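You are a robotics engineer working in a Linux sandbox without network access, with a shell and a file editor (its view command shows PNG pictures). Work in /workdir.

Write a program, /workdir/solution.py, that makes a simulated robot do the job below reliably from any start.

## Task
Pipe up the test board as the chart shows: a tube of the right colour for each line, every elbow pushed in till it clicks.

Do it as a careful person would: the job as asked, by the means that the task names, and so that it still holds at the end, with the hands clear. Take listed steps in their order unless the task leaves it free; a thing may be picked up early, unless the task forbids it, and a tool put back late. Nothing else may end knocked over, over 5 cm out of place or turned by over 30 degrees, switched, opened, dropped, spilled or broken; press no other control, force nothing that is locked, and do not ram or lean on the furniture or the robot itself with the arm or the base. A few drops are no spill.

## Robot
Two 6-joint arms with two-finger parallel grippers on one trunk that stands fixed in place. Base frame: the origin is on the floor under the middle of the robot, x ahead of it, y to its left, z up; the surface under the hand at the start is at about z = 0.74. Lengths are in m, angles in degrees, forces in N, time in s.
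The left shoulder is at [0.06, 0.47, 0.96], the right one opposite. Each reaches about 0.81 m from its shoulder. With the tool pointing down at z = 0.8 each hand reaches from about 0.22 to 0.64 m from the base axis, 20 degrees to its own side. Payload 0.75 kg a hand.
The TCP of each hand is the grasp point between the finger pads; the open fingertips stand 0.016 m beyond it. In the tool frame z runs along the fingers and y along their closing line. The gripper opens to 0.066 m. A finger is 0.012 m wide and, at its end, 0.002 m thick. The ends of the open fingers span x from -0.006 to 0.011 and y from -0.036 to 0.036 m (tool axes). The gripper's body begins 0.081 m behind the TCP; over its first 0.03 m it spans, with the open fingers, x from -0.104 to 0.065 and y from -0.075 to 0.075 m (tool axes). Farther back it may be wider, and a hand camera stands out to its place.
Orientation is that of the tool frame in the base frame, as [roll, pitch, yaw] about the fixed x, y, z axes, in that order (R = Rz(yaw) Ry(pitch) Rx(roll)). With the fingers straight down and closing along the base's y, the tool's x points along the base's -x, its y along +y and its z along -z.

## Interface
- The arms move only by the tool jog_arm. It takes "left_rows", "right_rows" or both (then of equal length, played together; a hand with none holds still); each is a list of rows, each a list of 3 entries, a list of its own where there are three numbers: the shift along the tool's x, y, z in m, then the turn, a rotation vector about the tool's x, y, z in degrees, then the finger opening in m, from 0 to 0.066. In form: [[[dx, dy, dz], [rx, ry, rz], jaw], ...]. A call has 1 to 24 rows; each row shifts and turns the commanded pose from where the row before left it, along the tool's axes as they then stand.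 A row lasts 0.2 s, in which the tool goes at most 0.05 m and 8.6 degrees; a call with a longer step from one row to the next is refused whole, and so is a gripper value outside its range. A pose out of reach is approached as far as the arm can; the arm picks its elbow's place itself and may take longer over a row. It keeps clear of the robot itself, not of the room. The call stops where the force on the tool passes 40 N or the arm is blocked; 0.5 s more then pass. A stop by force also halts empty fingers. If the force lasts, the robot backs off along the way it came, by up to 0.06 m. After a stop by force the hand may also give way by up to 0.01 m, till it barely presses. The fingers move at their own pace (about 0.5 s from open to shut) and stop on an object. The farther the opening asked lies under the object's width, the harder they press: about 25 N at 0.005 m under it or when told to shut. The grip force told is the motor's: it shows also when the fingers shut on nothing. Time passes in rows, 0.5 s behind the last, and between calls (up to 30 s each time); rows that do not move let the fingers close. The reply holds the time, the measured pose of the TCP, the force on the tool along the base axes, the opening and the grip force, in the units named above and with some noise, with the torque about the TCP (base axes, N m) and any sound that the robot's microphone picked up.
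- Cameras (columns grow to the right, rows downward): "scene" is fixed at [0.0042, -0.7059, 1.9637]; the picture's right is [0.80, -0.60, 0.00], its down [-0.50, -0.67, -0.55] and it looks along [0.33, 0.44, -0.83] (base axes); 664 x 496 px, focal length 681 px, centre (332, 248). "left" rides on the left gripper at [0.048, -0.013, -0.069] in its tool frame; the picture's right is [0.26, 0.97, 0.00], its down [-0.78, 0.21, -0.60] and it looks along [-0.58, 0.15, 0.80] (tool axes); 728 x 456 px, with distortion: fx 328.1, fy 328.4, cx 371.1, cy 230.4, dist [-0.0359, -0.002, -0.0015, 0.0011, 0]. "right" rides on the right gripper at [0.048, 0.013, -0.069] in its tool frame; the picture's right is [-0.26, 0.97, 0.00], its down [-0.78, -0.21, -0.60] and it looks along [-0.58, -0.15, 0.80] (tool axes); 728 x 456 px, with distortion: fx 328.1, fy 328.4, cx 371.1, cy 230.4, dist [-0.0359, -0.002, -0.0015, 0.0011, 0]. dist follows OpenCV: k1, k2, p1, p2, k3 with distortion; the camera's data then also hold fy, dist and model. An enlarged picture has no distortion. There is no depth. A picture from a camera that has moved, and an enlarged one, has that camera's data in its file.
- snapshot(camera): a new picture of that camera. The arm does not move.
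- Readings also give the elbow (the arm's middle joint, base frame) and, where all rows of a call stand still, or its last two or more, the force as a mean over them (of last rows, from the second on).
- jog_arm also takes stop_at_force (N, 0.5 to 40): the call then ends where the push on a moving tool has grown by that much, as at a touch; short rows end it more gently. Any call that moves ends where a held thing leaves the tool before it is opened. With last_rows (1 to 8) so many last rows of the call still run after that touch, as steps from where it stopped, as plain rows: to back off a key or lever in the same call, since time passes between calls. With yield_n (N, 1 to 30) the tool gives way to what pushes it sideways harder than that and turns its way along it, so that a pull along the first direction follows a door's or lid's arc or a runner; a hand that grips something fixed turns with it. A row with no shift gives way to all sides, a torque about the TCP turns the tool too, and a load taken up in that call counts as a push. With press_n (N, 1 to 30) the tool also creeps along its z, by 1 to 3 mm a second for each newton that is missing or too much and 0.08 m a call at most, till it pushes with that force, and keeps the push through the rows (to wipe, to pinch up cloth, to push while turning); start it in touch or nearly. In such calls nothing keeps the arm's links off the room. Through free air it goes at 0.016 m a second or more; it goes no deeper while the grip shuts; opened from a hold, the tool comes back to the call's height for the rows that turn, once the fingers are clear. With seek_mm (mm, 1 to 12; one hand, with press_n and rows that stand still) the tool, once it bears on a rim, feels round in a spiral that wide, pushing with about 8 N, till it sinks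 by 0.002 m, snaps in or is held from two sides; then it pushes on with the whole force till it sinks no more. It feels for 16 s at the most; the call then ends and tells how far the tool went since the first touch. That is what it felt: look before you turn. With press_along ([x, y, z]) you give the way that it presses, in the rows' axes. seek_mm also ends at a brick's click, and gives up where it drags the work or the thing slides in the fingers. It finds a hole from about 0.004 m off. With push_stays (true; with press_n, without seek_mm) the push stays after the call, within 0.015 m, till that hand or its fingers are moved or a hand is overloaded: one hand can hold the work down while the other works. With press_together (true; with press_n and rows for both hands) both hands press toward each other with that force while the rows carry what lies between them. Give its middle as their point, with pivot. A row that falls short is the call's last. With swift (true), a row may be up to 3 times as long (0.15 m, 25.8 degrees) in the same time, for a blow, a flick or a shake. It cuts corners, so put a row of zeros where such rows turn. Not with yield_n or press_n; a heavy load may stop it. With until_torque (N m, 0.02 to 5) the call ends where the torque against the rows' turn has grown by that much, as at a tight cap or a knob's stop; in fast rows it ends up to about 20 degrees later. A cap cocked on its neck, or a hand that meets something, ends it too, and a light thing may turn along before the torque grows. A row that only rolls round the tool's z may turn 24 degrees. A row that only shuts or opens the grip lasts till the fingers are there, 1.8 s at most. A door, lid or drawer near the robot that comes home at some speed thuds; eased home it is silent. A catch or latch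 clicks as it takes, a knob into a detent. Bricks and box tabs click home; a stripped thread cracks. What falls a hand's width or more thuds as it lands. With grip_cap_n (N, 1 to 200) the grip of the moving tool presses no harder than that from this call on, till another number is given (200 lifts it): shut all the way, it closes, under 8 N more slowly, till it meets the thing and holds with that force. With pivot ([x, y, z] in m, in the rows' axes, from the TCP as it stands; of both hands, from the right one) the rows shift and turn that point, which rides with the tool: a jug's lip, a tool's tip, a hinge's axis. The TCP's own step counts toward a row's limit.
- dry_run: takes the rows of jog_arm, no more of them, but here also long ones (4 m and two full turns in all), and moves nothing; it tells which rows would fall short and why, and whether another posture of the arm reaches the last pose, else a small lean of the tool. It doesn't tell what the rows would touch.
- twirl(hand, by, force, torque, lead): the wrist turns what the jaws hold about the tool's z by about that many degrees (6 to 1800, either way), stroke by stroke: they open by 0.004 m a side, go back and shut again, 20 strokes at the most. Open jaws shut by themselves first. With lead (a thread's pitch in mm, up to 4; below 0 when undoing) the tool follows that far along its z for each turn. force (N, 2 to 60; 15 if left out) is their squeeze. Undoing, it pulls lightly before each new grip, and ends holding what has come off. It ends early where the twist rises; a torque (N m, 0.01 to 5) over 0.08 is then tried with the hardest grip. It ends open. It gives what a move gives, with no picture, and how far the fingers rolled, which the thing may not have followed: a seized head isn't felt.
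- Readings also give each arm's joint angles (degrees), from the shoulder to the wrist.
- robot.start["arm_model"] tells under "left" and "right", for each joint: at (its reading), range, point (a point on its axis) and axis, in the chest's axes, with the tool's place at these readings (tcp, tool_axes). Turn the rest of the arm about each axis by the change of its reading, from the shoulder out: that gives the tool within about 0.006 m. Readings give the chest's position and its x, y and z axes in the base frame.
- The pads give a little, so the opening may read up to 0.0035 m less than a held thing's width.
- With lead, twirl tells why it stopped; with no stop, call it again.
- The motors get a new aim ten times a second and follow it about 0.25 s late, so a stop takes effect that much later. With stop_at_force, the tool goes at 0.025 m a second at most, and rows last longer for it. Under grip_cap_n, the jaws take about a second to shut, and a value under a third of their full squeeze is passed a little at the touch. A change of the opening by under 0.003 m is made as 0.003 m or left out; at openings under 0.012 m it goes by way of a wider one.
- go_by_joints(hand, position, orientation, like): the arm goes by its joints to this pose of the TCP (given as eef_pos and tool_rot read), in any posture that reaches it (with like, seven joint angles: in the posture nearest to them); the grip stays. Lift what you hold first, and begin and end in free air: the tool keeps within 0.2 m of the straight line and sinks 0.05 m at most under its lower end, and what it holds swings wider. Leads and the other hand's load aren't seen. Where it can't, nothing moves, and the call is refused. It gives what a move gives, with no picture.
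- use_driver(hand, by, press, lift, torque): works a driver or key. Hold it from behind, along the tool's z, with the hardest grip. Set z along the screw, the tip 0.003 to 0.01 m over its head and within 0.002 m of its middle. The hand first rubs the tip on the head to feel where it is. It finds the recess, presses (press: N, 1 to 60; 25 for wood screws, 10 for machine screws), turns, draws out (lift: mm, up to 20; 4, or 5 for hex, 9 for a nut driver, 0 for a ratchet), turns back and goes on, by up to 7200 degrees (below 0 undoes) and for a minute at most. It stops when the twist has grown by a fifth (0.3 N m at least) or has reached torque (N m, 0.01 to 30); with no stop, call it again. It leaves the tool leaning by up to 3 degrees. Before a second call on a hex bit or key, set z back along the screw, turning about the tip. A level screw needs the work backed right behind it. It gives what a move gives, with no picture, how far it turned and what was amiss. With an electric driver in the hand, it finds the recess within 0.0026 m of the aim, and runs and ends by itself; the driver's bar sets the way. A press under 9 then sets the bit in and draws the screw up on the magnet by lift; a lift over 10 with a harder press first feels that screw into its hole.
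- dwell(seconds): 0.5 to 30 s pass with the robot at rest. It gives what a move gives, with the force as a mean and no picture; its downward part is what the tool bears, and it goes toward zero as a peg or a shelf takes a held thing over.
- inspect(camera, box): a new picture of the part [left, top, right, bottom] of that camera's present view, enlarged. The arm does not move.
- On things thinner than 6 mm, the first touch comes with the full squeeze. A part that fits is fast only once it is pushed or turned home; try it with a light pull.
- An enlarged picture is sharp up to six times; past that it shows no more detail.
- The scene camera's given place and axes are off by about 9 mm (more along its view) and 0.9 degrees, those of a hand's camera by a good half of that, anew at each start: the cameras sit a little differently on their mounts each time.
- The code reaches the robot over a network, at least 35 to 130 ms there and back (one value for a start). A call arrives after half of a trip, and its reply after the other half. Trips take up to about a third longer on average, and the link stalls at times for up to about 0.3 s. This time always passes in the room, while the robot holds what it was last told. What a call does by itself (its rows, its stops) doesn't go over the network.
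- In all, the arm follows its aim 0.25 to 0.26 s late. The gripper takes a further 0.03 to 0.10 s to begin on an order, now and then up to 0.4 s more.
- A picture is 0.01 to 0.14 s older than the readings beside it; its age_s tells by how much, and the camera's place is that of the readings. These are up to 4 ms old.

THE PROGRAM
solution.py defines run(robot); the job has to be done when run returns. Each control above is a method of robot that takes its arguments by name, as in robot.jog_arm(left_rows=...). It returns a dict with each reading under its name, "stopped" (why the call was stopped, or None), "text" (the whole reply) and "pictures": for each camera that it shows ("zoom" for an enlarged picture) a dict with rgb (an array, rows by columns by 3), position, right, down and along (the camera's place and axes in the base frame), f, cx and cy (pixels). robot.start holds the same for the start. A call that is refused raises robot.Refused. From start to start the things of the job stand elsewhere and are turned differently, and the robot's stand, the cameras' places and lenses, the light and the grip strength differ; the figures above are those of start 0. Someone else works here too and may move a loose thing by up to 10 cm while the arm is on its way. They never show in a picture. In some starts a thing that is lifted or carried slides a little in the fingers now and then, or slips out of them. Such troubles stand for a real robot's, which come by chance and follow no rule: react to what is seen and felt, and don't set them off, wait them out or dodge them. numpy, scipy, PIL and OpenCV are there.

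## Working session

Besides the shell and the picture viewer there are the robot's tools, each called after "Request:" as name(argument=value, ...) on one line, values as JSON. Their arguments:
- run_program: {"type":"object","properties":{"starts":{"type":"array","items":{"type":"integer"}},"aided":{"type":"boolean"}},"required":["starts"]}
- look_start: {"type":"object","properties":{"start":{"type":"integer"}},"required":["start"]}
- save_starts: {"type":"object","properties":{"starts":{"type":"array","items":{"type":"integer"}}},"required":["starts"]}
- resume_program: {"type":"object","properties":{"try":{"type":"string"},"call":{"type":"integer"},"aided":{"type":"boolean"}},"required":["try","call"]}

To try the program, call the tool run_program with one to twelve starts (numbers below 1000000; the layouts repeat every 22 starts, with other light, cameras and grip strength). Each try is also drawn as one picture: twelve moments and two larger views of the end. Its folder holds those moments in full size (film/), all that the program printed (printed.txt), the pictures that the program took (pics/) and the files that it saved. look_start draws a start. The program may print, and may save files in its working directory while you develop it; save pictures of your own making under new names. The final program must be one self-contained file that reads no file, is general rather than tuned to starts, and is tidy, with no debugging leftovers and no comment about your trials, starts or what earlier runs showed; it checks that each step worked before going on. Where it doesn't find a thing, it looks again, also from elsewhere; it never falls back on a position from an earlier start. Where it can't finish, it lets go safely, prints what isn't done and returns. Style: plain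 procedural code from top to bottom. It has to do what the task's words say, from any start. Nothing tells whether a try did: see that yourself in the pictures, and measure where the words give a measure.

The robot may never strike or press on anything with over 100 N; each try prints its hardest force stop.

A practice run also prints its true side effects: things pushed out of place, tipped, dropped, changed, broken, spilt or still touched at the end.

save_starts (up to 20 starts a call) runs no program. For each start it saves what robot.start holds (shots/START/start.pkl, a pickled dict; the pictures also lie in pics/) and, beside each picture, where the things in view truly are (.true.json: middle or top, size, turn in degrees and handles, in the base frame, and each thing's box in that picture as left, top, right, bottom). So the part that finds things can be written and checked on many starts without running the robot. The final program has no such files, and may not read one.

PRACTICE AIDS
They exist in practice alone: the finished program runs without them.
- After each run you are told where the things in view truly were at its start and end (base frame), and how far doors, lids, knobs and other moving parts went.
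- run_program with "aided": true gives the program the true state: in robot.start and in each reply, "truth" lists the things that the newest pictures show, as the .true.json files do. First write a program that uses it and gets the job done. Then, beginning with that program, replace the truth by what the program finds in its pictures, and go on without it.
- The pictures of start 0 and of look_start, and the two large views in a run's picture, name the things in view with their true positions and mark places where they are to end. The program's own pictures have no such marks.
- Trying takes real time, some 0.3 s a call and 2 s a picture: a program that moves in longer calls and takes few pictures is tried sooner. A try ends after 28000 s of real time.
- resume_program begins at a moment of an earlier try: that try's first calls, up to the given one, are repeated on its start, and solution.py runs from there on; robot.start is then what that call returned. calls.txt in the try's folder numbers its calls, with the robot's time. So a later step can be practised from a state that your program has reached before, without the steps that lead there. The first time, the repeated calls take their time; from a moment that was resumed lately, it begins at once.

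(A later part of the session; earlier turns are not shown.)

```bash
cd /workdir && cat src/z_main.py src/y_note.py src/f_z_chart.py
```

```text
# ---------------------------------------------------------------- the job

def park(hand):
    travel(hand, tool_pose([0.33, -0.42 * SIDE[hand], 1.02], 10 * DEG, 0, 0))


def make_room(hand):
    """Draw a hand back to its own side as far as its tube allows, turning it as little as may be."""
    if -SIDE[hand] * tool(hand)[1, 3] < 0.25:
        draw, costs = world.dice.uniform, np.zeros(1000)
        spots = draw([0.25, 0.25, 0.95], [0.45, 0.4, 1.15], (1000, 3)) * [1, -SIDE[hand], 1]
        if world.grip[hand] and world.anchor is not None:
            spots = world.anchor + draw([-0.15, 0.03, 0.04], [0.1, 0.2, 0.14], (1000, 3)) * [1, -SIDE[hand], 1]
            costs = 20 * SIDE[hand] * spots[:, 1]
        poses = forward(hand, reach_with_wrist(hand, spots, joints(hand)[3:] * draw(0.6, 1, (1000, 3))))
        go_to_first(best_postures({hand: poses}, costs), "make room")


def body_option(hand, port):
    """The grip on an elbow's body; the grasps with which the hand can seat it in a port are the cheapest."""
    grasps = body_grasps(np.append(LEANS, np.array([-25, 20, 55, 70, 90, 110]) * DEG))
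    costs = np.array([seating_cost(hand, port, inverse(grasp)) for grasp in grasps[:len(LEANS)]])
    return "body", grasps, np.append(np.minimum(costs - costs.min(), 2), [2.5] * (len(grasps) - len(LEANS)))


def reach_cost(hand, port):
    return min(seating_cost(hand, port, inverse(grasp)) for grasp in body_grasps(LEANS))


def can_seat(hand, port):
    """Whether a hand holds the elbow so that it can well be seated in a port."""
    grip = world.grip[hand]
    return grip.kind == "body" and seating_cost(hand, port, grip.elbow) < reach_cost(hand, port) + 2


def take_other_end(taker):
    """Let the tube hang straight down from the other hand, and take its lower elbow by the stem."""
    world.hanging = world.hanging * UP
    make_room(taker)
    bring_outlet(OTHER[taker], meeting_points(4000), 0, "let the tube hang")
    take_free_end(taker, [stem_option()], True)


def take_first_end(picker, inserter, port):
    """Pass a tube that has just been picked up to the other hand: by the near elbow, or failing that the far one."""
    taker = OTHER[picker]
    if world.mishaps in (2, 4, 5):
        return take_other_end(taker)
    options = [body_option(inserter, port)] if taker == inserter and world.mishaps < 3 else []
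    present(picker)
    take_free_end(taker, options + [stem_option()], False)
    let_go(picker)


def open_ports(line):
    return [port for port in line.ports if port not in world.filled]


def in_order(lines):
    """The lines from the middle of the board's right to its left, as slack tubes tend to fall over to the right."""
    sequence = ["P", "AUX", "B", "A", "X", "IN", *PORTS]
    return sorted(lines, key=lambda line: min(sequence.index(port) for port in line.ports))


def open_lines():
    """The lines still to do; those that had to be begun anew come last."""
    return sorted((line for line in world.lines if open_ports(line)), key=lambda line: line.restarts)


def next_tube(areas):
    """Area, hand, tube, grasp and line to go on with: a tube that lies on top and is easy to take."""
    options, lines = [], open_lines()
    for area in areas:
        tubes = world.tubes[area]
        for tube, hand in itertools.product(tubes, pickers(area)):
            wanted = [line for line in lines if line.colour == tube.colour and not tube.seated]
            aside = np.abs(place(inverse(world.board), tube.line)[:, 0]).min()
            if wanted and (area != "board" or aside < 0.15 and tube.colour in world.strayed):
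                grasp = tube_grasp(hand, tube, tubes)
                cost = (min(grasp.cost, 50) + 4 * burden(tube, tubes) + max(0, -tube.score - 5) + 0.5 * lines.index(wanted[0])
                        + sum(length(tube.line - spot).min() < 0.01 for spot in world.missed) + 30 * aside * (area == "board"))
                options.append((cost, (area, hand, tube, grasp, wanted[0])))
    return min(options, key=lambda option: option[0], default=(0, None))[1]


def choose_tube():
    """Look for the next tube: first over the board if one may have come to lie there, then on the sides."""
    if world.strayed:
        survey("board")
        choice = next_tube(["board"])
        if choice:
            return choice
        world.strayed = set()
    while True:
        for area in sorted(world.unsure):
            survey(area)
            world.unsure.discard(area)
        choice = next_tube(HANDS)
        if not choice:
            world.unsure, world.strayed = set(HANDS), set(COLOURS)
            raise Setback("no tube was found for a line")
        if choice[0] == world.last_survey:
            return choice
        world.unsure.add(choice[0])


def begin_line(line):
    world.line, world.colour, world.anchor, world.last_survey, world.stretched, world.steps = line, line.colour, None, None, False, 0


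def fetch_tube():
    """Choose the next tube and its line, and pick it up."""
    area, hand, tube, grasp, line = choose_tube()
    begin_line(line)
    line.inserter = min(HANDS, key=lambda side: sum(reach_cost(side, port) for port in line.ports))
    line.ports.sort(key=lambda port: (line.colour == "blue" and port in VALVE_PORTS, length(mouth(port)[:2] - [0.35, 0])))
    note("next", hand, line, grasp.cost, burden(tube, world.tubes[area]))
    world.missed.append(grasp.path[grasp.at] if np.isfinite(grasp.cost) else tube.line[0])
    park(OTHER[hand])
    if world.mishaps % 4 == 3 or not unrack(hand, tube):
        if not np.isfinite(grasp.cost):
            raise Setback("the tube lies out of reach")
        pick(hand, grasp)
        world.tubes[area] = [other for other in world.tubes[area] if other is not tube]
        world.strayed.discard(line.colour)
    world.missed.pop()


def check_port():
    """Make sure of the next port whose elbow is in doubt."""
    port = max(world.doubtful, key=lambda port: SIDE[world.line.inserter] * -mouth(port)[1])
    if world.mishaps < 4 and not press_again(port):
        world.filled.remove(port)
        world.strayed |= {line.colour for line in world.lines if port in line.ports}
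    world.doubtful.remove(port)


def redo_line(line):
    """Take up a tube again that is seated at one end only."""
    port, = world.filled & set(line.ports)
    begin_line(line)
    world.mishaps = line.restarts
    line.restarts += 1
    park(OTHER[line.inserter])
    world.doubtful.add(port)
    unplug(line.inserter, port)
    world.strayed.discard(line.colour)


def start_afresh():
    """Put down a tube with which there is no getting on."""
    world.line.restarts += 1
    if world.entered or world.mishaps > 8:
        world.entered = False
        world.strayed.add(world.colour)
        for hand in holders():
            let_go(hand)
    if len(holders()) == 2:
        give_up_end(world.line.inserter)
    for hand in holders():
        put_down(hand)


def next_step():
    """Do what comes next, going by what the hands hold."""
    check_grips()
    for hand in HANDS:
        if not world.grip[hand] and room_gaps(arm_balls(hand, joints(hand))) < 0.015:
            draw_back(hand, 0.04 * UP)
    if not holders() and not world.entered:
        half_done = [line for line in world.lines if len(open_ports(line)) == 1]
        return check_port() if world.doubtful else redo_line(half_done[0]) if half_done else fetch_tube()
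    world.steps += 1
    inserter, helper, port = world.line.inserter, OTHER[world.line.inserter], open_ports(world.line)[0]
    pinching = [hand for hand in holders() if world.grip[hand].kind == "tube"]
    if world.entered and (world.mishaps < 8 or world.clicked):
        seat(inserter, port)
    elif world.mishaps > 5 or world.steps > 30:
        start_afresh()
    elif pinching and len(holders()) == 2:
        give_up_end(pinching[0])
    elif pinching:
        take_first_end(pinching[0], inserter, port)
    elif holders() == [helper] and world.blocked == port:
        clear_port(inserter, port)
    elif holders() == [helper]:
        take_over(inserter, *body_option(inserter, port))
    elif len(holders()) == 2:
        if not world.stretched:
            world.stretched = True
            stretch()
        if can_seat(inserter, port) and world.mishaps < 2:
            seat(inserter, port)
        else:
            give_up_end(inserter)
    elif can_seat(inserter, port) and world.anchor is None:
        take_other_end(helper)
    elif can_seat(inserter, port) and world.mishaps != 2:
        seat(inserter, port)
    elif world.grip[inserter].kind == "body" and (world.anchor is not None or world.mishaps < 2):
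        take_over(helper, *stem_option())
    else:
        take_other_end(helper)


def begin(robot):
    start = robot.start
    world.robot = robot
    world.shoulder = {hand: np.round(start["chest position"], 3) + start["arm_model"][hand]["point"][1] for hand in HANDS}
    world.offset = {hand: np.zeros(6) for hand in HANDS}
    world.mount = {hand: nominal_mount(hand) for hand in HANDS}
    world.calibration = np.zeros(31)
    world.board = frame(turn(2, -np.pi / 2), [0.46, -0.03, TABLE_Z + PORT_HEIGHT])
    world.chart, world.chart_box = chart_pose(world.board, np.zeros(3)), ((-0.36, -0.17, -0.3), (0.36, 0.15, 0.03))
    world.read = {}
    world.dice = np.random.default_rng(0)
    world.grip = {hand: None for hand in HANDS}
    world.tubes = {area: [] for area in HANDS + ("board",)}
    world.unsure, world.last_survey, world.strayed, world.missed = set(HANDS), None, set(), []
    world.lines, world.line, world.filled, world.entered = [], None, set(), False
    world.visits, world.blocked = dict.fromkeys(PORTS, 0), None
    world.anchor, world.span, world.clicked, world.doubtful, world.mishaps = None, SPAN, False, set(), 0
    take_readings(start)
    world.command, world.adrift = dict(world.read), set(HANDS)
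    world.jaw = {hand: JAW_OPEN for hand in HANDS}
    world.camera_bias = {hand: start["pictures"][hand]["position"] - (tool(hand) @ world.mount[hand])[:3, 3]
                         for hand in HANDS}
    world.lens = {hand: make_view(hand, start["pictures"][hand]) for hand in HANDS}


def prepare():
    """Calibrate the arms and read the chart."""
    for tries_left in (2, 1, 0):
        try:
            calibrate()
            world.lines = in_order(read_chart())
            return
        except TROUBLES:
            note("SETBACK", trouble())
            world.mishaps += 1
            if not tries_left:
                raise


def work():
    """Take step after step till all lines are done; after a setback, go on from where things stand."""
    world.mishaps = 0
    for _ in range(300):
        checkpoint()
        try:
            if not open_lines() and not world.doubtful:
                return
            next_step()
            world.mishaps = 0
        except TROUBLES:
            note("SETBACK", trouble())
            world.mishaps += 1
            if world.mishaps > 20:
                raise
    raise Setback("there were too many setbacks")


def clear_hands():
    """Put down what is still held, and draw both hands back to their sides."""
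    for _ in range(3):
        try:
            if holders():
                start_afresh()
            for hand in sorted(HANDS, key=lambda hand: SIDE[hand] * tool(hand)[1, 3]):
                park(hand)
            return
        except TROUBLES:
            world.mishaps += 5


def run(robot):
    begin(robot)
    try:
        prepare()
        work()
    except TROUBLES as setback:
        left = ", ".join("-".join(line.ports) for line in open_lines()) or "all lines"
        print(f"Not done: {left} ({setback}).")
    clear_hands()


def note(*words, views=None, elbow=None, image=None, keep=None):
    import draw, pickle
    robot = world.robot
    if not hasattr(robot, "say"):
        return print(*words)
    robot.say(*[np.round(w, 4) if isinstance(w, (float, np.floating, np.ndarray)) else w for w in words])
    if views:
        cv2.imwrite(f"n{robot.n:04d}_{words[0]}.jpg", np.hstack([draw.overlay(v, elbow) for v in views]))
        pickle.dump(([dict(vars(v), rgb=cv2.imencode(".jpg", v.rgb, [1, 97, cv2.IMWRITE_JPEG_SAMPLING_FACTOR, 0x111111])[1]) for v in views], elbow, world.colour),
                    open(f"v{robot.n:04d}_{words[0]}.pkl", "wb"))
    if keep:
        pickle.dump(([dict(vars(v), rgb=cv2.imencode(".jpg", v.rgb, [1, 97, cv2.IMWRITE_JPEG_SAMPLING_FACTOR, 0x111111])[1]) for v in keep], set(world.filled), None),
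                    open(f"v{robot.n:04d}_{words[0]}.pkl", "wb"))
    if image is not None:
        cv2.imwrite(f"n{robot.n:04d}_{words[0]}.jpg", image)


def trouble():
    import sys, traceback
    e = sys.exc_info()[1]
    return e if isinstance(e, Setback) else "CRASH " + traceback.format_exc()


def checkpoint():
    import harness, sys
    robot = world.robot
    if hasattr(robot, "say"):
        robot.say("== step", {h: g and g.kind for h, g in world.grip.items()}, "anchor" * (world.anchor is not None), len(world.filled))
        harness.save(sys.modules["sol"], f"cp{robot.n:04d}.pkl")
        robot.steps += 1
        if robot.stop():
            raise SystemError("dev stop")


# ---------------------------------------------------------------- reading the chart

def find_chart(views):
    """Fit the chart to the circles that the views show and align them with it; False if too few are found."""
    plane, maps, circles = world.chart @ np.diag([1.4, 1.4, 1.4, 1]), [], []
    for view in views:
        blank = np.ones(view.rgb.shape[:2], np.uint8)
        pixels = project(view, place(plane, find_rings(view, plane, 0.25, 0.14)))
        circles.append(pixels[in_picture(view, pixels)])
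        blank[tuple(circles[-1].round().astype(int).T[::-1])] = 0
        maps.append(cv2.distanceTransform(blank, cv2.DIST_L2, 5))
    spot = world.calibration[28:]
    for half, step, blur in (((0.18, 0.09, 0.12), 0.008, 9), ((0.028,) * 3, 0.004, 6), ((0.008,) * 3, 0.002, 4)):
        spots = spot + lattice(0, half, step).reshape(-1, 3) * [1, 1, 4]
        near = [stack_maps(view, [np.exp(-(image / blur) ** 2)]) for view, image in zip(views, maps)]
        score = evidence(views, near, place(chart_pose(world.board, spots), CHART_POINTS), 0.3)[0].mean(axis=(1, 2))
        spot = spots[score.argmax()]
    note("chart", spot, score.max())
    if score.max() < 0.5:
        return False
    world.calibration[28:], world.chart = spot, chart_pose(world.board, spot)
    world.chart_box = (-0.21, -0.17, -0.3), (0.225, 0.15, 0)
    world.sightings += [align_with_chart(view, pixels) for view, pixels in zip(views, circles) if len(pixels)]
    return True


def align_with_chart(view, circles):
    """Correct a view's pose so that the chart's ports fall on the circles seen, and tell which those are."""
    points, given, x = place(world.chart, CHART_POINTS), view.pose, np.zeros(6)
    for slack in (6, 6, 4, 3, 2, 1.5):
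        nearest = circles[length(project(view, points)[:, None] - circles).argmin(axis=1)]
        x = improve(x, lambda x: (project(view, points, given @ nudge(x)) - nearest).reshape(len(x), -1), slack, np.repeat([1e3, 1e4], 3))[0]
        view.pose = given @ nudge(x)
    found = length(project(view, points) - nearest) < 1.5
    return sighting(view, "chart", CHART_POINTS[found], nearest[found])


def line_costs(toll, cells):
    """For each two cells of a grid, the least toll of a line with few corners that joins them."""
    steps = [step for step in itertools.product((-1, 0, 1), repeat=2) if any(step)]
    cost = np.full((len(steps), len(cells)) + toll.shape, 1e4, np.float32)
    cost[:, np.arange(len(cells)), cells[:, 0], cells[:, 1]] = 0
    for _ in range(sum(toll.shape)):
        turned = cost.min(axis=0) + 3
        for n, step in enumerate(steps):
            onward = np.roll(np.minimum(cost[n], turned), step, axis=(1, 2)) + np.float32(np.hypot(*step) * toll)
            cost[n] = np.minimum(cost[n], onward)
    return cost.min(axis=0)[:, cells[:, 0], cells[:, 1]]


def read_lines(views):
    """The lines of the chart: colour and the two ports of each."""
    grid, lines = lattice(0, (0.16, 0.12, 0), 0.002)[:, :, 0], []
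    gaps = length(grid - CHART_POINTS[:, None, None])
    maps = [stack_maps(view, [np.clip(colour_strength(view, colour) / 0.4, 0, 1) for colour in COLOURS]) for view in views]
    paints = np.clip(2 * evidence(views, maps, place(world.chart, grid), 0.1)[0] - 0.4, 0, 1)
    leaving = np.array([paints[(gap > 0.008) & (gap < 0.013)].sum(axis=0) for gap in gaps])
    for number, colour in enumerate(COLOURS):
        ends = np.nonzero((leaving.argmax(axis=1) == number) & (leaving.max(axis=1) > 0.6))[0]
        if 0 < len(ends) <= 8 and len(ends) % 2 == 0:
            toll = 0.01 + (gaps[ends].min(axis=0) > 0.009) * (3 - paints[..., number] - 2 * paints.max(axis=2))
            costs = line_costs(toll, np.array([np.unravel_index(gaps[n].argmin(), toll.shape) for n in ends]))
            pairings = np.array(list(itertools.permutations(range(len(ends))))).reshape(-1, len(ends) // 2, 2)
            total = costs[pairings[..., 0], pairings[..., 1]].sum(axis=1)
            note(colour, np.unique(total.round(1))[:3], np.sort(leaving)[:, -1].min(), np.sort(leaving)[:, -2].max())
            lines += [Record(colour=colour, restarts=0, ports=[list(PORTS)[ends[n]] for n in pair]) for pair in pairings[total.argmin()]]
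    return lines


def read_chart():
    """Read the chart, by turns with each hand, till two readings agree; its circles also improve the calibration."""
    readings = []
    for hand in 3 * HANDS[::-1]:
        park(OTHER[hand])
        face = place(world.chart, lattice(0, (0.22, 0.12, 0), 0.04).reshape(-1, 3))
        views = look_over(hand, face, 7, 0.38, world.chart[:3, 2])
        if find_chart(views):
            lines = read_lines(views)
            error = fit_calibration()
            note("calibrated", error)
            reading = {(line.colour, *sorted(line.ports)) for line in lines}
            if reading in readings and sorted(port for line in lines for port in line.ports) == sorted(PORTS):
                return lines
            readings.append(reading)
    raise Setback("the chart could not be read")
```

```bash
cd /workdir && cat src/i_insert.py
```

```text
# ---------------------------------------------------------------- pushing an elbow home

STIFFNESS = np.array([240, 240, 240, 90, 90, 30])  # of the joints, in N m per radian
BEARINGS = np.arange(0, 360, 5) * DEG
LEANS = np.array([30, 35, 40]) * DEG


def seats_in(port):
    """The poses of an elbow that sits in a port, one for each bearing of its arm."""
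    return frame(turn(2, BEARINGS) @ turn(0, np.pi), seat_of(port))


def seatings(hand, port, elbow):
    """Tool poses that seat an elbow, held as given, in a port, one for each bearing of its arm; and their costs."""
    seats = seats_in(port)
    poses = seats @ inverse(elbow)
    q, costs = posture_cost(hand, poses)
    middles, radii = arm_balls(hand, q, 0.026)
    gaps = room_distance(middles) - radii
    costs = 3 * (costs + posture_cost(hand, shifted(poses, 0.05 * UP))[1]) + 300 * np.maximum(0, 0.012 - gaps[:, FINGER_BALLS:].min(axis=1))
    for other in (other for line in world.lines if port in line.ports for other in line.ports if other != port):
        chord = seat_of(other) - place(seats, OUTLET)
        if other in world.filled:
            costs += 100 * np.maximum(0, length(chord + 0.05 * UP) - SPAN + 0.01)
        costs += 4 * np.maximum(0, -np.sum(unit(chord) * seats[:, :3, 0], axis=1) - 0.3)
    tube = place(seats, np.linspace([0.01, 0, 0], [0.07, 0, 0], 13))
    for other in PORTS:
        if other != port:
            near = np.exp(-(length((tube - mouth(other))[..., :2]) / 0.015) ** 2) * np.linspace(1, 0.3, 13)
            costs = costs + (1 if other in world.filled else 5) * near.max(axis=1)
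    return poses, np.where(gaps.min(axis=1) > -0.002, costs, np.inf)


def seating_cost(hand, port, elbow):
    """How hard it is to seat an elbow, held as given, going by the better of the bearings."""
    return np.minimum(np.sort(seatings(hand, port, elbow)[1])[:8], 10).mean()


def stretch():
    """Draw the tube straight between the hands, to take out the bends that it has kept."""
    draw = world.dice
    middles, rot = draw.uniform([0.33, -0.06, 0.92], [0.5, 0.06, 1.15], (20000, 3)), Rotation.random(20000, random_state=draw).as_matrix()
    poses, costs = {}, 0
    for hand, way in zip(HANDS, (0, np.pi)):
        awry = draw.normal(0, 0.3, (20000, 3)) * [0, 1, 1]
        end = frame(rot @ turn(2, way), middles) @ frame(turn(0, draw.uniform(-np.pi, np.pi, 20000)), (0.0015 - TAUT / 2, 0, 0))
        poses[hand] = end @ frame(Rotation.from_rotvec(awry).as_matrix()) @ inverse(frame(origin=OUTLET)) @ inverse(world.grip[hand].elbow)
        costs = costs + 2 * length(awry) ** 2
    world.span = TAUT
    try:
        go_to_first(best_postures(poses, costs), "straighten the tube", stride=0.025)
    finally:
        world.span = SPAN


def over_port(hand, port):
    """Bring the elbow over a port, with the other hand's camera on it; returns the bearing of its arm."""
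    poses, costs = seatings(hand, port, world.grip[hand].elbow)

    def choices():
        for n in np.argsort(costs + restlessness(len(costs)))[:30]:
            if np.isfinite(costs[n]):
                q = solve_joints(hand, shifted(poses[n], (SEATED + 0.04) * UP))[0]
                points = np.vstack([place(forward(hand, q) @ world.grip[hand].elbow, CORE[2:6]), mouth(port) + 0.006 * AROUND * FLAT])
                views = view_postures(OTHER[hand], points[:8], 0.21, [camera_at(hand, q)[:3, 3]], 35, {hand: q})
                for _, goals in itertools.islice(views, 1):
                    yield n, goals
    return BEARINGS[go_to_first(choices(), "port " + port, stride=0.03)]


def aligned_on(view, port):
    """A view, shifted so that the port's ring is exactly where the board's plan has it."""
    if view is not None:
        rings = find_rings(view, frame(origin=mouth(port)), 0.016, 0.016, 0.0004)
        note("ring", view.hand, rings[length(rings) < 0.004] * 1000)
        for ring in rings[length(rings) < 0.004][:1]:
            view.pose = shifted(view.pose, -ring)
    return view


def stem_tip(hand, port):
    """Where the tip of the held elbow's stem is, from a port's mouth."""
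    return place(held_elbow(hand), STEM_TIP) - mouth(port)


def upright(hand, port, offset):
    """The tool pose that holds the elbow upright with the stem's tip at `offset` from a port's mouth."""
    elbow = frame(turn(2, world.bearing) @ turn(0, np.pi), mouth(port) + offset + STEM_TIP[2] * UP)
    return elbow @ inverse(world.grip[hand].elbow)


def bear(hand, pose, force):
    """Bring the tool to a pose and have the held elbow's stem, or else the fingertips, bear there with a force."""
    point = place(world.grip[hand].elbow, STEM_TIP) if world.grip[hand] else TIP * UP
    q, further = (solve_joints(hand, shifted(pose, way * unit(force)))[0] for way in (0, 0.002))
    flex = slopes(hand, q, point) @ force / STIFFNESS
    lead = stiction(hand, q) * np.clip((further - joints(hand)) / (0.15 * DEG), -1, 1) * np.any(force)
    send({hand: (q - world.offset[hand] + sag(hand, q) + lead + flex)[None]}, stride=0.004, rest=1)
    check_grips()


def press(hand, port, offset, force):
    """Hold the elbow upright with the stem's tip at `offset` from a port's mouth, and push with a force."""
    bear(hand, upright(hand, port, offset), force)
    note("press", offset * 1000, force, "tip", stem_tip(hand, port) * 1000, world.reply[hand + "_ft_force"])


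def see_at_port(hand, port):
    """Measure where the held elbow is from a port, with both cameras."""
    middle = (mouth(port) + held_elbow(hand)[:3, 3]) / 2
    see_held(hand, [aligned_on(close_up(side, middle, 0.04), port) for side in HANDS])


def hover(hand, port, height):
    """Bring the stem's tip just over a port."""
    for _ in range(4):
        glide(hand, upright(hand, port, height * UP), stride=0.006)
        if length(stem_tip(hand, port) - height * UP) < 0.0015:
            break


def slide_along(hand, port, spots):
    """Take the stem's tip through spots by a port's mouth, as far as they are within reach."""
    q, margin = solve_joints(hand, np.array([upright(hand, port, spot) for spot in spots]))
    follow({hand: q[margin > -2 * DEG]}, stride=0.006)


def stroke_aside(hand, port):
    """Stroke outward from a port with the stem, to bend away any tube that runs over it; farther with each visit."""
    hover(hand, port, 0.003)
    spots, taken = [], np.array([mouth(other) for other in world.filled] + [np.zeros(3)])
    for way in turn(2, world.dice.uniform(0, np.pi) + np.arange(0, 360, 45) * DEG)[:, :, 0]:
        stroke = np.outer(np.arange(0.005, min(0.022 + 0.01 * world.visits[port], 0.062), 0.005), way) + 0.002 * UP
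        q, margin = solve_joints(hand, np.array([upright(hand, port, spot) for spot in stroke]))
        free = ((margin > 0) & (room_distance(mouth(port) + stroke) > 0.004) & (load_slack({hand: q}) > -0.02)
                & (length((mouth(port) + stroke)[:, None] - taken).min(axis=1) > 0.018) & (gaps_at({hand: q}) > 0.001))
        stroke = stroke[np.cumprod(free) > 0]
        note("stroke", way, len(stroke))
        spots += [*stroke, *stroke[-2::-1], 0.002 * UP]
    slide_along(hand, port, spots)
    check_grips()


def brush_aside(hand, port):
    """Circle round a port with the stem, to push away any tube that lies on it."""
    hover(hand, port, 0.004)
    spots = 0.011 * turn(2, world.dice.uniform(0, 2 * np.pi) + np.arange(0, 400, 30) * DEG)[:, :, 0] + 0.003 * UP
    slide_along(hand, port, np.vstack([spots, spots[-1] + 0.004 * UP, 0.006 * UP]))
    note("brushed", stem_tip(hand, port) * 1000)


def feel_for_bore(hand, port, stray):
    """Set the stem down on a port and slide it to and fro till it sinks in."""
    hover(hand, port, 0.002)
    note("above", np.zeros(3), stem_tip(hand, port) * 1000)
    press(hand, port, stem_tip(hand, port) * FLAT, -3 * UP)
    rim = -0.0022
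    for sweep in range(5):
        tip = stem_tip(hand, port)
        if tip[2] < rim:
            if length(tip[:2]) > 0.0045:
                break
            for force in (8, 12):
                press(hand, port, stem_tip(hand, port), -force * UP)
            tip = stem_tip(hand, port)
            if tip[2] < -0.0052:
                return True
            rim = tip[2]
        if sweep == 4 or tip[2] > 0.002 and sweep > 1:
            break
        through = world.dice.normal(0, stray * (sweep > 0), 3) * FLAT
        way = unit(through - tip * FLAT) * (length(tip[:2]) > 0.0015 or sweep > 0)
        press(hand, port, through + 0.001 * way + min(tip[2], 0) * UP, 1.5 * way - 4.5 * UP)
    return False


def enter(hand, port):
    """Put the held elbow's stem into the mouth of a port; True if it went in."""
    world.bearing = over_port(hand, port)
    see_held(hand, views_of_held(hand))
    world.entered = True
    world.visits[port] += 1
    if world.visits[port] > 1:
        stroke_aside(hand, port)
    for attempt in range(3):
        glide(hand, upright(hand, port, 0.014 * UP), stride=0.01)
        see_at_port(hand, port)
        brush_aside(hand, port)
        if feel_for_bore(hand, port, 0.001 + 0.0004 * attempt):
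            return True
        if not lift_off(hand, port):
            break
    return False


def is_in_bore(hand, port):
    tip = stem_tip(hand, port)
    return -SEATED - 0.0015 < tip[2] < -0.002 and length(tip[:2]) < 0.005 and angle_between(held_elbow(hand)[:3, 2], -UP) < 11 * DEG


def push_home(hand, port):
    """Push straight down with a growing force till the elbow clicks; where it sticks, look and right it."""
    for attempt, forces in enumerate(((14, 17), (13, 17), (20, 24))[:2 + (world.visits[port] > 5)]):
        if attempt or length(stem_tip(hand, port)[:2]) > 0.0015:
            see_at_port(hand, port)
            note("righted", attempt, stem_tip(hand, port) * 1000, held_elbow(hand)[:2, 2] / DEG)
        over = stem_tip(hand, port) * FLAT
        for force in forces:
            if world.clicked or not is_in_bore(hand, port):
                return
            press(hand, port, over + stem_tip(hand, port)[2] * UP, -force * UP)
        if world.clicked:
            return
        bear(hand, tool(hand), 0 * UP)


def lift_off(hand, port):
    """Draw the held elbow straight up till its stem is clear of a port; False if it sticks."""
    for force in (5, 8, 11, 14, 17, 19, 19, 20, 21, 22, 24):
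        if stem_tip(hand, port)[2] < 0.002:
            bear(hand, tool(hand), force * UP)
            note("pull", force, stem_tip(hand, port) * 1000)
    return stem_tip(hand, port)[2] > 0


def release(hand):
    """Let go of an elbow that is in a port, and lift the hand off it."""
    if world.grip[hand]:
        bear(hand, tool(hand), 0 * UP)
    world.grip[hand] = None
    set_jaw(hand, 0.026)
    draw_back(hand, 0.05 * UP)


def back_out(hand, port):
    """Take an elbow that has not clicked away from its port; where it sticks, leave it to be gripped anew."""
    if lift_off(hand, port):
        world.entered = False
        draw_back(hand, 0.035 * UP)
    else:
        release(hand)


def take_again(hand, port):
    """Take an elbow again that may have been left standing in its port."""
    try:
        elbow, tube = find_elbow(hand, seat_of(port), 0.015, 40)
    except Setback:
        world.entered = False
        raise
    if elbow[2, 2] > -0.95 or length(place(elbow, STEM_TIP) - mouth(port)) > 0.016:
        world.entered = False
        raise Setback(f"the elbow has come out of port {port}")
    world.bearing = np.arctan2(elbow[1, 0], elbow[0, 0])
    take_standing(hand, elbow, tube)


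def seat(hand, port):
    """Put the held elbow into a port, push it home and let go of it; or go on with that where it broke off."""
    if not world.entered:
        world.clicked = False
        if enter(hand, port):
            push_home(hand, port)
    elif not world.grip[hand] and not world.clicked:
        take_again(hand, port)
        push_home(hand, port)
    if not world.clicked:
        world.blocked = port
        back_out(hand, port)
        raise Setback(f"the elbow did not click into port {port}")
    release(hand)
    world.filled.add(port)
    world.entered, world.blocked = False, None
    world.anchor = None if world.filled.issuperset(world.line.ports) else seat_of(port)
    if not open_lines():
        world.doubtful |= world.filled


def pinches_over(hand, port, tried):
    """Tool poses that pinch what runs over a port, and their costs; closing along the directions `tried` costs more."""
    draw, seats = world.dice.uniform, np.array([seat_of(other) for other in world.filled] + [np.zeros(3)])
    poses = backed_off(tool_pose(mouth(port) + 0.0035 * UP, draw(0, 40, 1500) * DEG, *draw(-np.pi, np.pi, (2, 1500))), TIP)
    q, costs = posture_cost(hand, poses)
    costs += 3 * (1 + poses[:, 2, 2]) + 20 * poses[:, 2, 1] ** 2 + 5 * sum((poses[:, :3, 1] @ way) ** 4 for way in tried)
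    costs += finger_costs(hand, poses, (PICK_JAW, 0), (seats, np.full(len(seats), 0.008)))
    return poses, np.where(gaps_at({hand: q}) > -0.001, costs, np.inf)


def tow(hand):
    """Lift a pinched tube and draw it away from the open ports, following where it gives, till it resists."""
    ways = turn(2, np.linspace(0, 2 * np.pi, 25))[:, :, 0]
    ends = shifted(tool(hand), 0.028 * UP + 0.06 * ways)
    q, costs = posture_cost(hand, ends)
    ports = np.array([mouth(port) for port in PORTS if port not in world.filled])
    near = np.exp(-(length((place(ends, TIP * UP)[:, None] - ports)[..., :2]) / 0.03) ** 2).sum(axis=1)
    costs += 4 * (ways @ tool(hand)[:3, 0]) ** 2 + near + world.dice.uniform(0, 1, 25) + 500 * np.maximum(0, 0.012 - gaps_at({hand: q}))
    way = ways[costs.argmin()]
    for _ in range(3):
        glide(hand, shifted(tool(hand), 0.011 * UP), stride=0.006)
    for _ in range(7):
        before = tool(hand)[:3, 3]
        glide(hand, shifted(tool(hand), 0.012 * way), stride=0.006)
        gone = (tool(hand)[:3, 3] - before) * FLAT
        note("towed", way, gone * 1000, opening(hand), world.reply[hand + "_ft_force"])
        way = unit(gone + 0.01 * way)
        if length(gone) < 0.004 or gaps_at({hand: joints(hand)}) < 0.015:
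            break
    bear(hand, tool(hand), 0 * UP)


def pinch_lightly(hand, pose):
    """Come down to a pose and pinch, a little higher if the fingers meet a port's boss; True if they hold a tube."""
    settle(hand, shifted(pose, 0.02 * UP), 0.0015, 2)
    come_down(hand, pose)
    for _ in range(3):
        set_jaw(hand, 0, grip_cap_n=8)
        note("pinched", opening(hand), pose[:3, 1], (tool(hand)[:3, 3] - pose[:3, 3]) * 1000, world.reply[hand + "_grasp_force"])
        if opening(hand) < 0.007:
            return opening(hand) > 0.0015
        set_jaw(hand, PICK_JAW)
        glide(hand, shifted(tool(hand), 0.003 * UP), stride=0.003)
    return False


def clear_port(hand, port):
    """Take a tube that runs over a port in a light pinch and tow it aside, so that its elbows swivel after it."""
    world.blocked, tried = None, []
    make_room(OTHER[hand])
    set_jaw(hand, PICK_JAW)
    for _ in range(5):
        poses, costs = pinches_over(hand, port, tried)
        pose = poses[go_to_first(best_postures({hand: shifted(poses, 0.06 * UP)}, costs), "the tube over port " + port)]
        try:
            if pinch_lightly(hand, pose):
                tow(hand)
            else:
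                tried.append(pose[:3, 1])
        finally:
            set_jaw(hand, PICK_JAW, grip_cap_n=200)
        draw_back(hand, 0.05 * UP)
        if len(tried) == 3:
            break


def find_seated(hand, port):
    """The pose of the elbow that sits in a port, where only its bearing is open, and points of the tube near it."""
    views, details, middle = [], [], seat_of(port) - BULK[2] * UP
    set_jaw(hand, JAW_OPEN)
    for _ in range(3):
        look_at(hand, middle + 0.015 * AROUND, 0.18, [view.pose[:3, 3] for view in views], 40)
        views.append(snapshot(hand))
        details.append(close_up(hand, middle, 0.04) or views[-1])
    if np.median(thickness(details, world.colour, middle + 0.003 * AROUND).max(axis=1)) < 0.001:
        raise Setback(f"no elbow is seen in port {port}")
    match = match_elbow(details, world.colour, seats_in(port), stiffness=(300, 1e6))
    sharp, share = sharpen_elbow(details, world.colour, match, match)
    note("seated", share, (sharp[:3, 3] - seat_of(port)) * 1000, sharp[2, 2], views=details, elbow=sharp)
    elbow = sharp if share > 0.55 else match
    return elbow, tube_near(views, elbow)


def unplug(hand, port):
    """Pull out the elbow of a tube whose other end lies loose, and lift the tube by it."""
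    take_standing(hand, *find_seated(hand, port))
    world.filled.remove(port)
    try:
        if not lift_off(hand, port):
            release(hand)
            raise Setback(f"the elbow does not come out of port {port}")
    finally:
        if not world.grip[hand]:
            world.filled.add(port)
    world.doubtful, world.hanging = set(), -HANGING * UP
    draw_back(hand, 0.2 * UP)


def pressings(hand, port):
    """Tool poses whose shut fingertips rest on the elbow in a port, and their costs."""
    tilts, headings, rolls = (v.ravel() * DEG for v in np.meshgrid(range(0, 50, 5), range(0, 360, 15), (-90, 90)))
    poses = backed_off(tool_pose(seat_of(port) + 0.007 * UP, tilts, headings, rolls), TIP)
    return poses, 2 * tilts + posture_cost(hand, poses)[1] + posture_cost(hand, shifted(poses, 0.07 * UP))[1]


def press_again(port):
    """Press an elbow home once more, as a pull on its tube may have raised it; False if the fingertips meet none."""
    hand = min(HANDS, key=lambda side: pressings(side, port)[1].min() + 2 * length(tool(side)[:3, 3] - mouth(port)))
    poses, costs = pressings(hand, port)
    make_room(OTHER[hand])
    set_jaw(hand, 0)
    for stray in (0, 0.002, 0.002):
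        choices = best_postures({hand: shifted(poses, 0.07 * UP)}, costs + restlessness(len(costs)))
        pose = shifted(poses[go_to_first(choices, "the elbow in port " + port)], world.dice.normal(0, stray, 3) * FLAT)
        settle(hand, shifted(pose, 0.018 * UP), 0.0015, 3)
        glide(hand, shifted(pose, 0.002 * UP), stride=0.008)
        bear(hand, pose, -18 * UP)
        sunk = pose[2, 3] - tool(hand)[2, 3]
        note("pressed", port, hand, (tool(hand)[:3, 3] - pose[:3, 3]) * 1000, np.arccos(-pose[2, 2]) / DEG)
        glide(hand, shifted(pose, 0.07 * UP), stride=0.02)
        if sunk < 0.008:
            return True
    return False
```

```bash
cd /workdir && for s in 72:860:900 74:790:830 121:2040:2075; do IFS=: read a b c <<< "$s"; echo "== $a"; awk -v lo=$b -v hi=$c '{n=$1; gsub(/[^0-9]/,"",n); if (n+0>=lo && n+0<=hi) print}' runs/051_start$a/log.txt | cut -c1-200 | head -40; done; ls runs | tail -15; head -5 runs/051_start72/log.txt
```

```text
== 72
[863 1495s] refit 0.9686 shift [ 1.5875 -0.2573 -2.1105] turn [ 0.5095 -0.4033  4.473 ]
[863 1495s] last 0.9686 along -0.3388 across 2.5636 stem
[864 1497s] settled 0.0007
[865 1498s] opening 0.0046
[865 1498s] == step {'left': 'body', 'right': 'stem'}  8
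[870 1508s] refit 0.8263 shift [-0.0561  0.139  -1.0534] turn [ 0.6693 -1.0531  0.5851]
[872 1510s] ring left [[-0.6811 -0.0256  0.    ]]
[873 1510s] ring right [[-0.2641  0.9894  0.    ]]
[873 1510s] refit 0.6771 shift [0.2177 0.0863 0.4665] turn [ 0.4396 -0.237   0.6498]
[873 1510s] swung 0.6685 0.1576
[875 1518s] brushed [ 0.063  -0.282   5.9586]
[876 1518s] above [0. 0. 0.] [0.6244 0.0377 2.3485]
[877 1520s] press [0.6244 0.0377 0.    ] [-0. -0. -3.] tip [ 0.3665 -0.0494 -2.3485] [-1.2, 0.7, 5.3]
[878 1522s] press [ 0.3665 -0.0494 -2.3485] [-0. -0. -8.] tip [ 0.2719  0.3513 -5.951 ] [0.2, -0.1, 7.4]
[879 1524s] press [ 0.2719  0.3513 -5.951 ] [ -0.  -0. -12.] tip [ 0.5345  0.4075 -8.6292] [-1.0, 4.0, 12.9]
[880 1525s]    reply: {'heard': 'snap'}
[880 1525s] press [ 0.5345  0.4075 -8.6292] [ -0.  -0. -14.] tip [  0.4581   0.0604 -12.964 ] [-0.8, 4.3, 16.5]
[883 1530s] == step {'left': None, 'right': 'stem'} anchor 9
[887 1533s] refit 0.8298 shift [ 0.8836  0.3697 -0.5256] turn [-1.7545  0.7903  0.7733]
[887 1533s] arranged 2424 2 0.8754 taker z [-0.5174 -0.7491 -0.4137] holder z [ 0.1504  0.9553 -0.2543]
[889 1545s]    reply: {'heard': 'pop'}
[892 1546s] refit 0.7005 shift [0.1408 0.3463 0.5561] turn [ 2.3087 -0.4734  1.3534]
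[892 1546s] swung 0.6939 0.169
[894 1549s] refit 0.8065 shift [ 1.5141 -0.2651  0.6114] turn [0.0423 0.2961 0.4617]
[894 1549s] last 0.8065 along 1.6542 across 0.0158 body
[895 1551s] settled 0.0009
[896 1552s] opening 0.0123
[898 1555s] == step {'left': 'body', 'right': None} anchor 9
== 74
[791 1483s] refit 0.9685 shift [ 3.9933 -0.1307  2.4695] turn [ -2.4215 -13.6238  12.7171]
[793 1486s] ring left [[ 0.6277 -0.3528  0.    ]]
[794 1486s] ring right [[-0.1722  0.094   0.    ]]
[794 1486s] refit 0.939 shift [ 0.3922 -0.3828  0.288 ] turn [-0.7996 -1.0688 12.1553]
[797 1494s] brushed [ 0.5941 -1.0232  5.9669]
[798 1496s] above [0. 0. 0.] [-0.0503  1.1164  1.3923]
[799 1497s] press [-0.0503  1.1164  0.    ] [-0. -0. -3.] tip [-0.4172  0.1649 -2.6908] [0.4, -0.3, 4.1]
[800 1499s] press [-0.4172  0.1649 -2.6908] [-0. -0. -8.] tip [-0.9333  0.3877 -7.2108] [-1.5, 8.6, 7.2]
[801 1501s] press [-0.9333  0.3877 -7.2108] [ -0.  -0. -12.] tip [-0.3923  0.5883 -9.5474] [2.2, -2.7, 15.3]
[802 1502s]    reply: {'heard': 'snap'}
[802 1502s] press [-0.3923  0.5883 -9.5474] [ -0.  -0. -14.] tip [ -0.7084   0.9841 -13.235 ] [-2.8, 7.7, 17.2]
[805 1508s] == step {'left': None, 'right': 'stem'} anchor 7
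[810 1516s] refit 0.5213 shift [-1.6295 -1.2607 -0.3406] turn [ 5.1583 -0.6043  4.9415]
[810 1516s] swung 0.5445 6.6532
[810 1516s] arranged 2503 0 0.3537 taker z [-0.16   -0.9585 -0.2358] holder z [-0.4084  0.8176 -0.406 ]
[813 1523s] refit 0.7488 shift [ 1.0344  0.7379 -0.0853] turn [-3.8866  3.5798 -3.1707]
[815 1526s] refit 0.7326 shift [-0.1861 -1.3815  0.0652] turn [-0.6793  1.3327  2.169 ]
[815 1526s] last 0.7326 along 0.0463 across 1.3948 body
[816 1528s] settled 0.0009
[817 1530s] opening 0.0115
[818 1531s]    reply: {'heard': 'pop'}
[819 1533s] == step {'left': 'body', 'right': None} anchor 7
[822 1537s] refit 0.9448 shift [-2.2505  0.0397 -1.0532] turn [-0.2086 -1.4159  1.9277]
[824 1540s] ring left [[ 0.1475 -0.0974  0.    ]]
[825 1540s] ring right [[-0.2414  0.7843  0.    ]]
[825 1540s] refit 0.8782 shift [ 0.099  -0.1205  0.2665] turn [-0.4348 -0.0214  2.1073]
[829 1549s] brushed [ 0.0756 -0.7828  6.714 ]
[830 1551s] above [0. 0. 0.] [-0.0163 -0.0083  3.1878]
== 121
[2041 3748s] refit 0.8243 shift [-0.632   0.1181 -0.2437] turn [-0.7335 -0.4774  0.73  ]
[2043 3750s] ring left [[-0.4043  0.1585  0.    ]]
[2044 3750s] ring right [[-1.2414 -0.3292  0.    ]]
[2044 3750s] refit 0.7911 shift [ 0.798  -0.7003 -0.6508] turn [-0.8493 -0.7943  1.364 ]
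[2050 3763s] brushed [ 0.1376 -0.6276  5.4511]
[2051 3765s] above [0. 0. 0.] [ 0.317  -0.505   1.6993]
[2052 3766s] press [ 0.317 -0.505  0.   ] [-0. -0. -3.] tip [-0.4971 -1.2571 -1.5968] [-7.4, -13.6, 5.6]
[2053 3768s] press [ 0.      0.     -1.5968] [ 0.   0.  -4.5] tip [-0.2807  0.0654 -4.501 ] [-5.4, -9.4, 6.0]
[2054 3770s] press [-0.2807  0.0654 -4.501 ] [-0. -0. -8.] tip [-0.0553 -0.402  -8.5522] [-3.2, -7.1, 10.1]
[2055 3772s]    reply: {'heard': 'snap'}
[2055 3772s] press [-0.0553 -0.402  -8.5522] [ -0.  -0. -12.] tip [  0.0501  -0.4127 -13.7558] [1.0, 1.1, 14.2]
[2058 3777s] == step {'left': 'stem', 'right': None} anchor 13
[2063 3786s] refit 0.9404 shift [-0.3516  0.1172  0.9333] turn [ 0.0398 -0.4833  4.4631]
[2063 3786s] arranged 3190 0 0.2994 taker z [ 0.9513  0.1942 -0.2395] holder z [-0.3654 -0.7289 -0.579 ]
[2068 3802s] refit 0.1988 shift [-0.2281 -3.7793  1.4003] turn [-12.4503  -4.3371  -0.6384]
[2068 3802s] swung 0.9839 69.5277
[2068 3802s] SETBACK a pose is out of reach
[2068 3802s] == step {'left': 'stem', 'right': None} anchor 13
[2070 3807s]    reply: {'heard': 'pop'}
[2072 3807s] refit 0.8795 shift [1.2951 0.0561 0.4291] turn [ 2.3595  8.6263 -5.8142]
[2072 3807s] arranged 1296 1 0.7074 taker z [ 0.2874  0.957  -0.0396] holder z [-0.2962 -0.9457 -0.1336]
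048_start119
049_start119
050_start116
051_start121
051_start122
051_start123
051_start66
051_start67
051_start68
051_start69
051_start70
051_start71
051_start72
051_start73
051_start74
[23 41s] calibrated left 0.1282
[46 89s] calibrated right 0.1511
[63 122s] chart [-0.01  -0.01   0.008] 0.8695
[63 122s] red [6.9] 4.5707 0.0
[63 122s] yellow [ 30.6 121.  121.1] 4.5707 0.0
```

```bash
cd /workdir && ls runs/051_start72/pics | awk -F_ '$1>=880 && $1<=899' | head -30; ls runs/051_start72 | grep -E "^n08[89]"; ls runs/051_start74 | grep -E "^n08[012]"; cat dev/tension.py | head -50; cat dev/rec.py
```

```text
882_zoom.json
882_zoom.png
883_zoom.json
883_zoom.png
884_zoom.json
884_zoom.png
886_zoom.json
886_zoom.png
887_zoom.json
887_zoom.png
888_zoom.json
888_zoom.png
889_left.json
889_left.png
891_left.json
891_left.png
892_zoom.json
892_zoom.png
894_left.json
894_left.png
895_zoom.json
895_zoom.png
899_zoom.json
899_zoom.png
n0887_refit.jpg
n0892_refit.jpg
n0892_swung.jpg
n0894_refit.jpg
n0810_refit.jpg
n0810_swung.jpg
n0813_refit.jpg
n0815_refit.jpg
n0822_refit.jpg
n0825_refit.jpg
"""tension.py RUN [least]: calls at which a holding hand bears a load, judged by its joints' lag"""
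import re,sys; from state import *
m=load(); least=float(sys.argv[2]) if len(sys.argv)>2 else 8; allv=[]
def load_on(h,cmd,point):
    w=m.world; q=m.joints(h); lag=cmd-w.read[h]-m.sag(h,q); band=m.stiction(h,q)+0.1*m.DEG; J=m.slopes(h,q,point)/m.STIFFNESS[:,None]; f=np.zeros(3)
    for _ in range(30):
        r=lag+J@f; out=np.abs(r)>band; e=r-np.clip(r,-band,band)
        f=f-np.linalg.solve(J.T@J+1e-7*np.eye(3),J.T@e+1e-7*f)
    return f
for d in sorted(glob.glob(f'/workdir/runs/{sys.argv[1]}*')):
    cps={int(c[-8:-4]):c for c in glob.glob(d+'/cp*.pkl')}; cur=None; out=[]
    pressing={int(x) for x in re.findall(r'\[(\d+) \d+s\] (?:press|pull|down|opening)',open(d+'/log.txt').read())}
    for r in recs(d):
        c=max([k for k in cps if k<r['n']],default=None)
        if c is None: continue
        if c!=cur: restore(m,cps[c]); cur=c; w=m.world; grip=dict(w.grip)
        if r['r']['stopped'] or r['n'] in pressing: continue
        m.take_readings(r['r'])
        for h in m.HANDS:
            if grip[h] and r['r'][h+'_opening']<0.013:
                f=load_on(h,r['cmd'][h],grip[h].outlet); allv.append(np.linalg.norm(f))
                if allv[-1]>least and (not out or r['n']-out[-1][0]>2 or allv[-1]>out[-1][2]+3): out.append((r['n'],h[0]+':'+''.join(sorted(g.kind[0] for g in grip.values() if g))+'a'*(w.anchor is not None),allv[-1],f))
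    print(d[-2:],' '.join(f"{n}{k}{f.round().astype(int).tolist()}".replace(' ','') for n,k,v,f in out))
print(np.percentile(allv,[50,75,90,95,99]))
"""rec.py RUN_start hand from to : commanded and measured tool for each jog"""
import sys; from harness import *
m=load(); d='/workdir/runs/'+sys.argv[1]; restore(m,d+'/end.pkl'); w=m.world; h=sys.argv[2]; f=open(d+'/rec.pkl','rb')
while True:
    try: r=pickle.load(f)
    except EOFError: break
    if int(sys.argv[3])<=r['n']<=int(sys.argv[4]):
        R=r['r']; rows=r['kw'].get(h+'_rows'); C=m.forward(h,r['cmd'][h])

        m.take_readings(R); T=m.read_pose(R,h); q,_=m.solve_joints(h,C)
        print(r['n'],len(rows or []),'true',m.tool(h)[:3,3],'cmd-read mm',((C[:3,3]-T[:3,3])*1000).round(1),'lead',((q-w.read[h])/m.DEG).round(1),'q',(w.read[h]/m.DEG).round(0),'F',R[h+'_ft_force'],'op',R[h+'_opening'],'STOP' if R['stopped'] else '')
```

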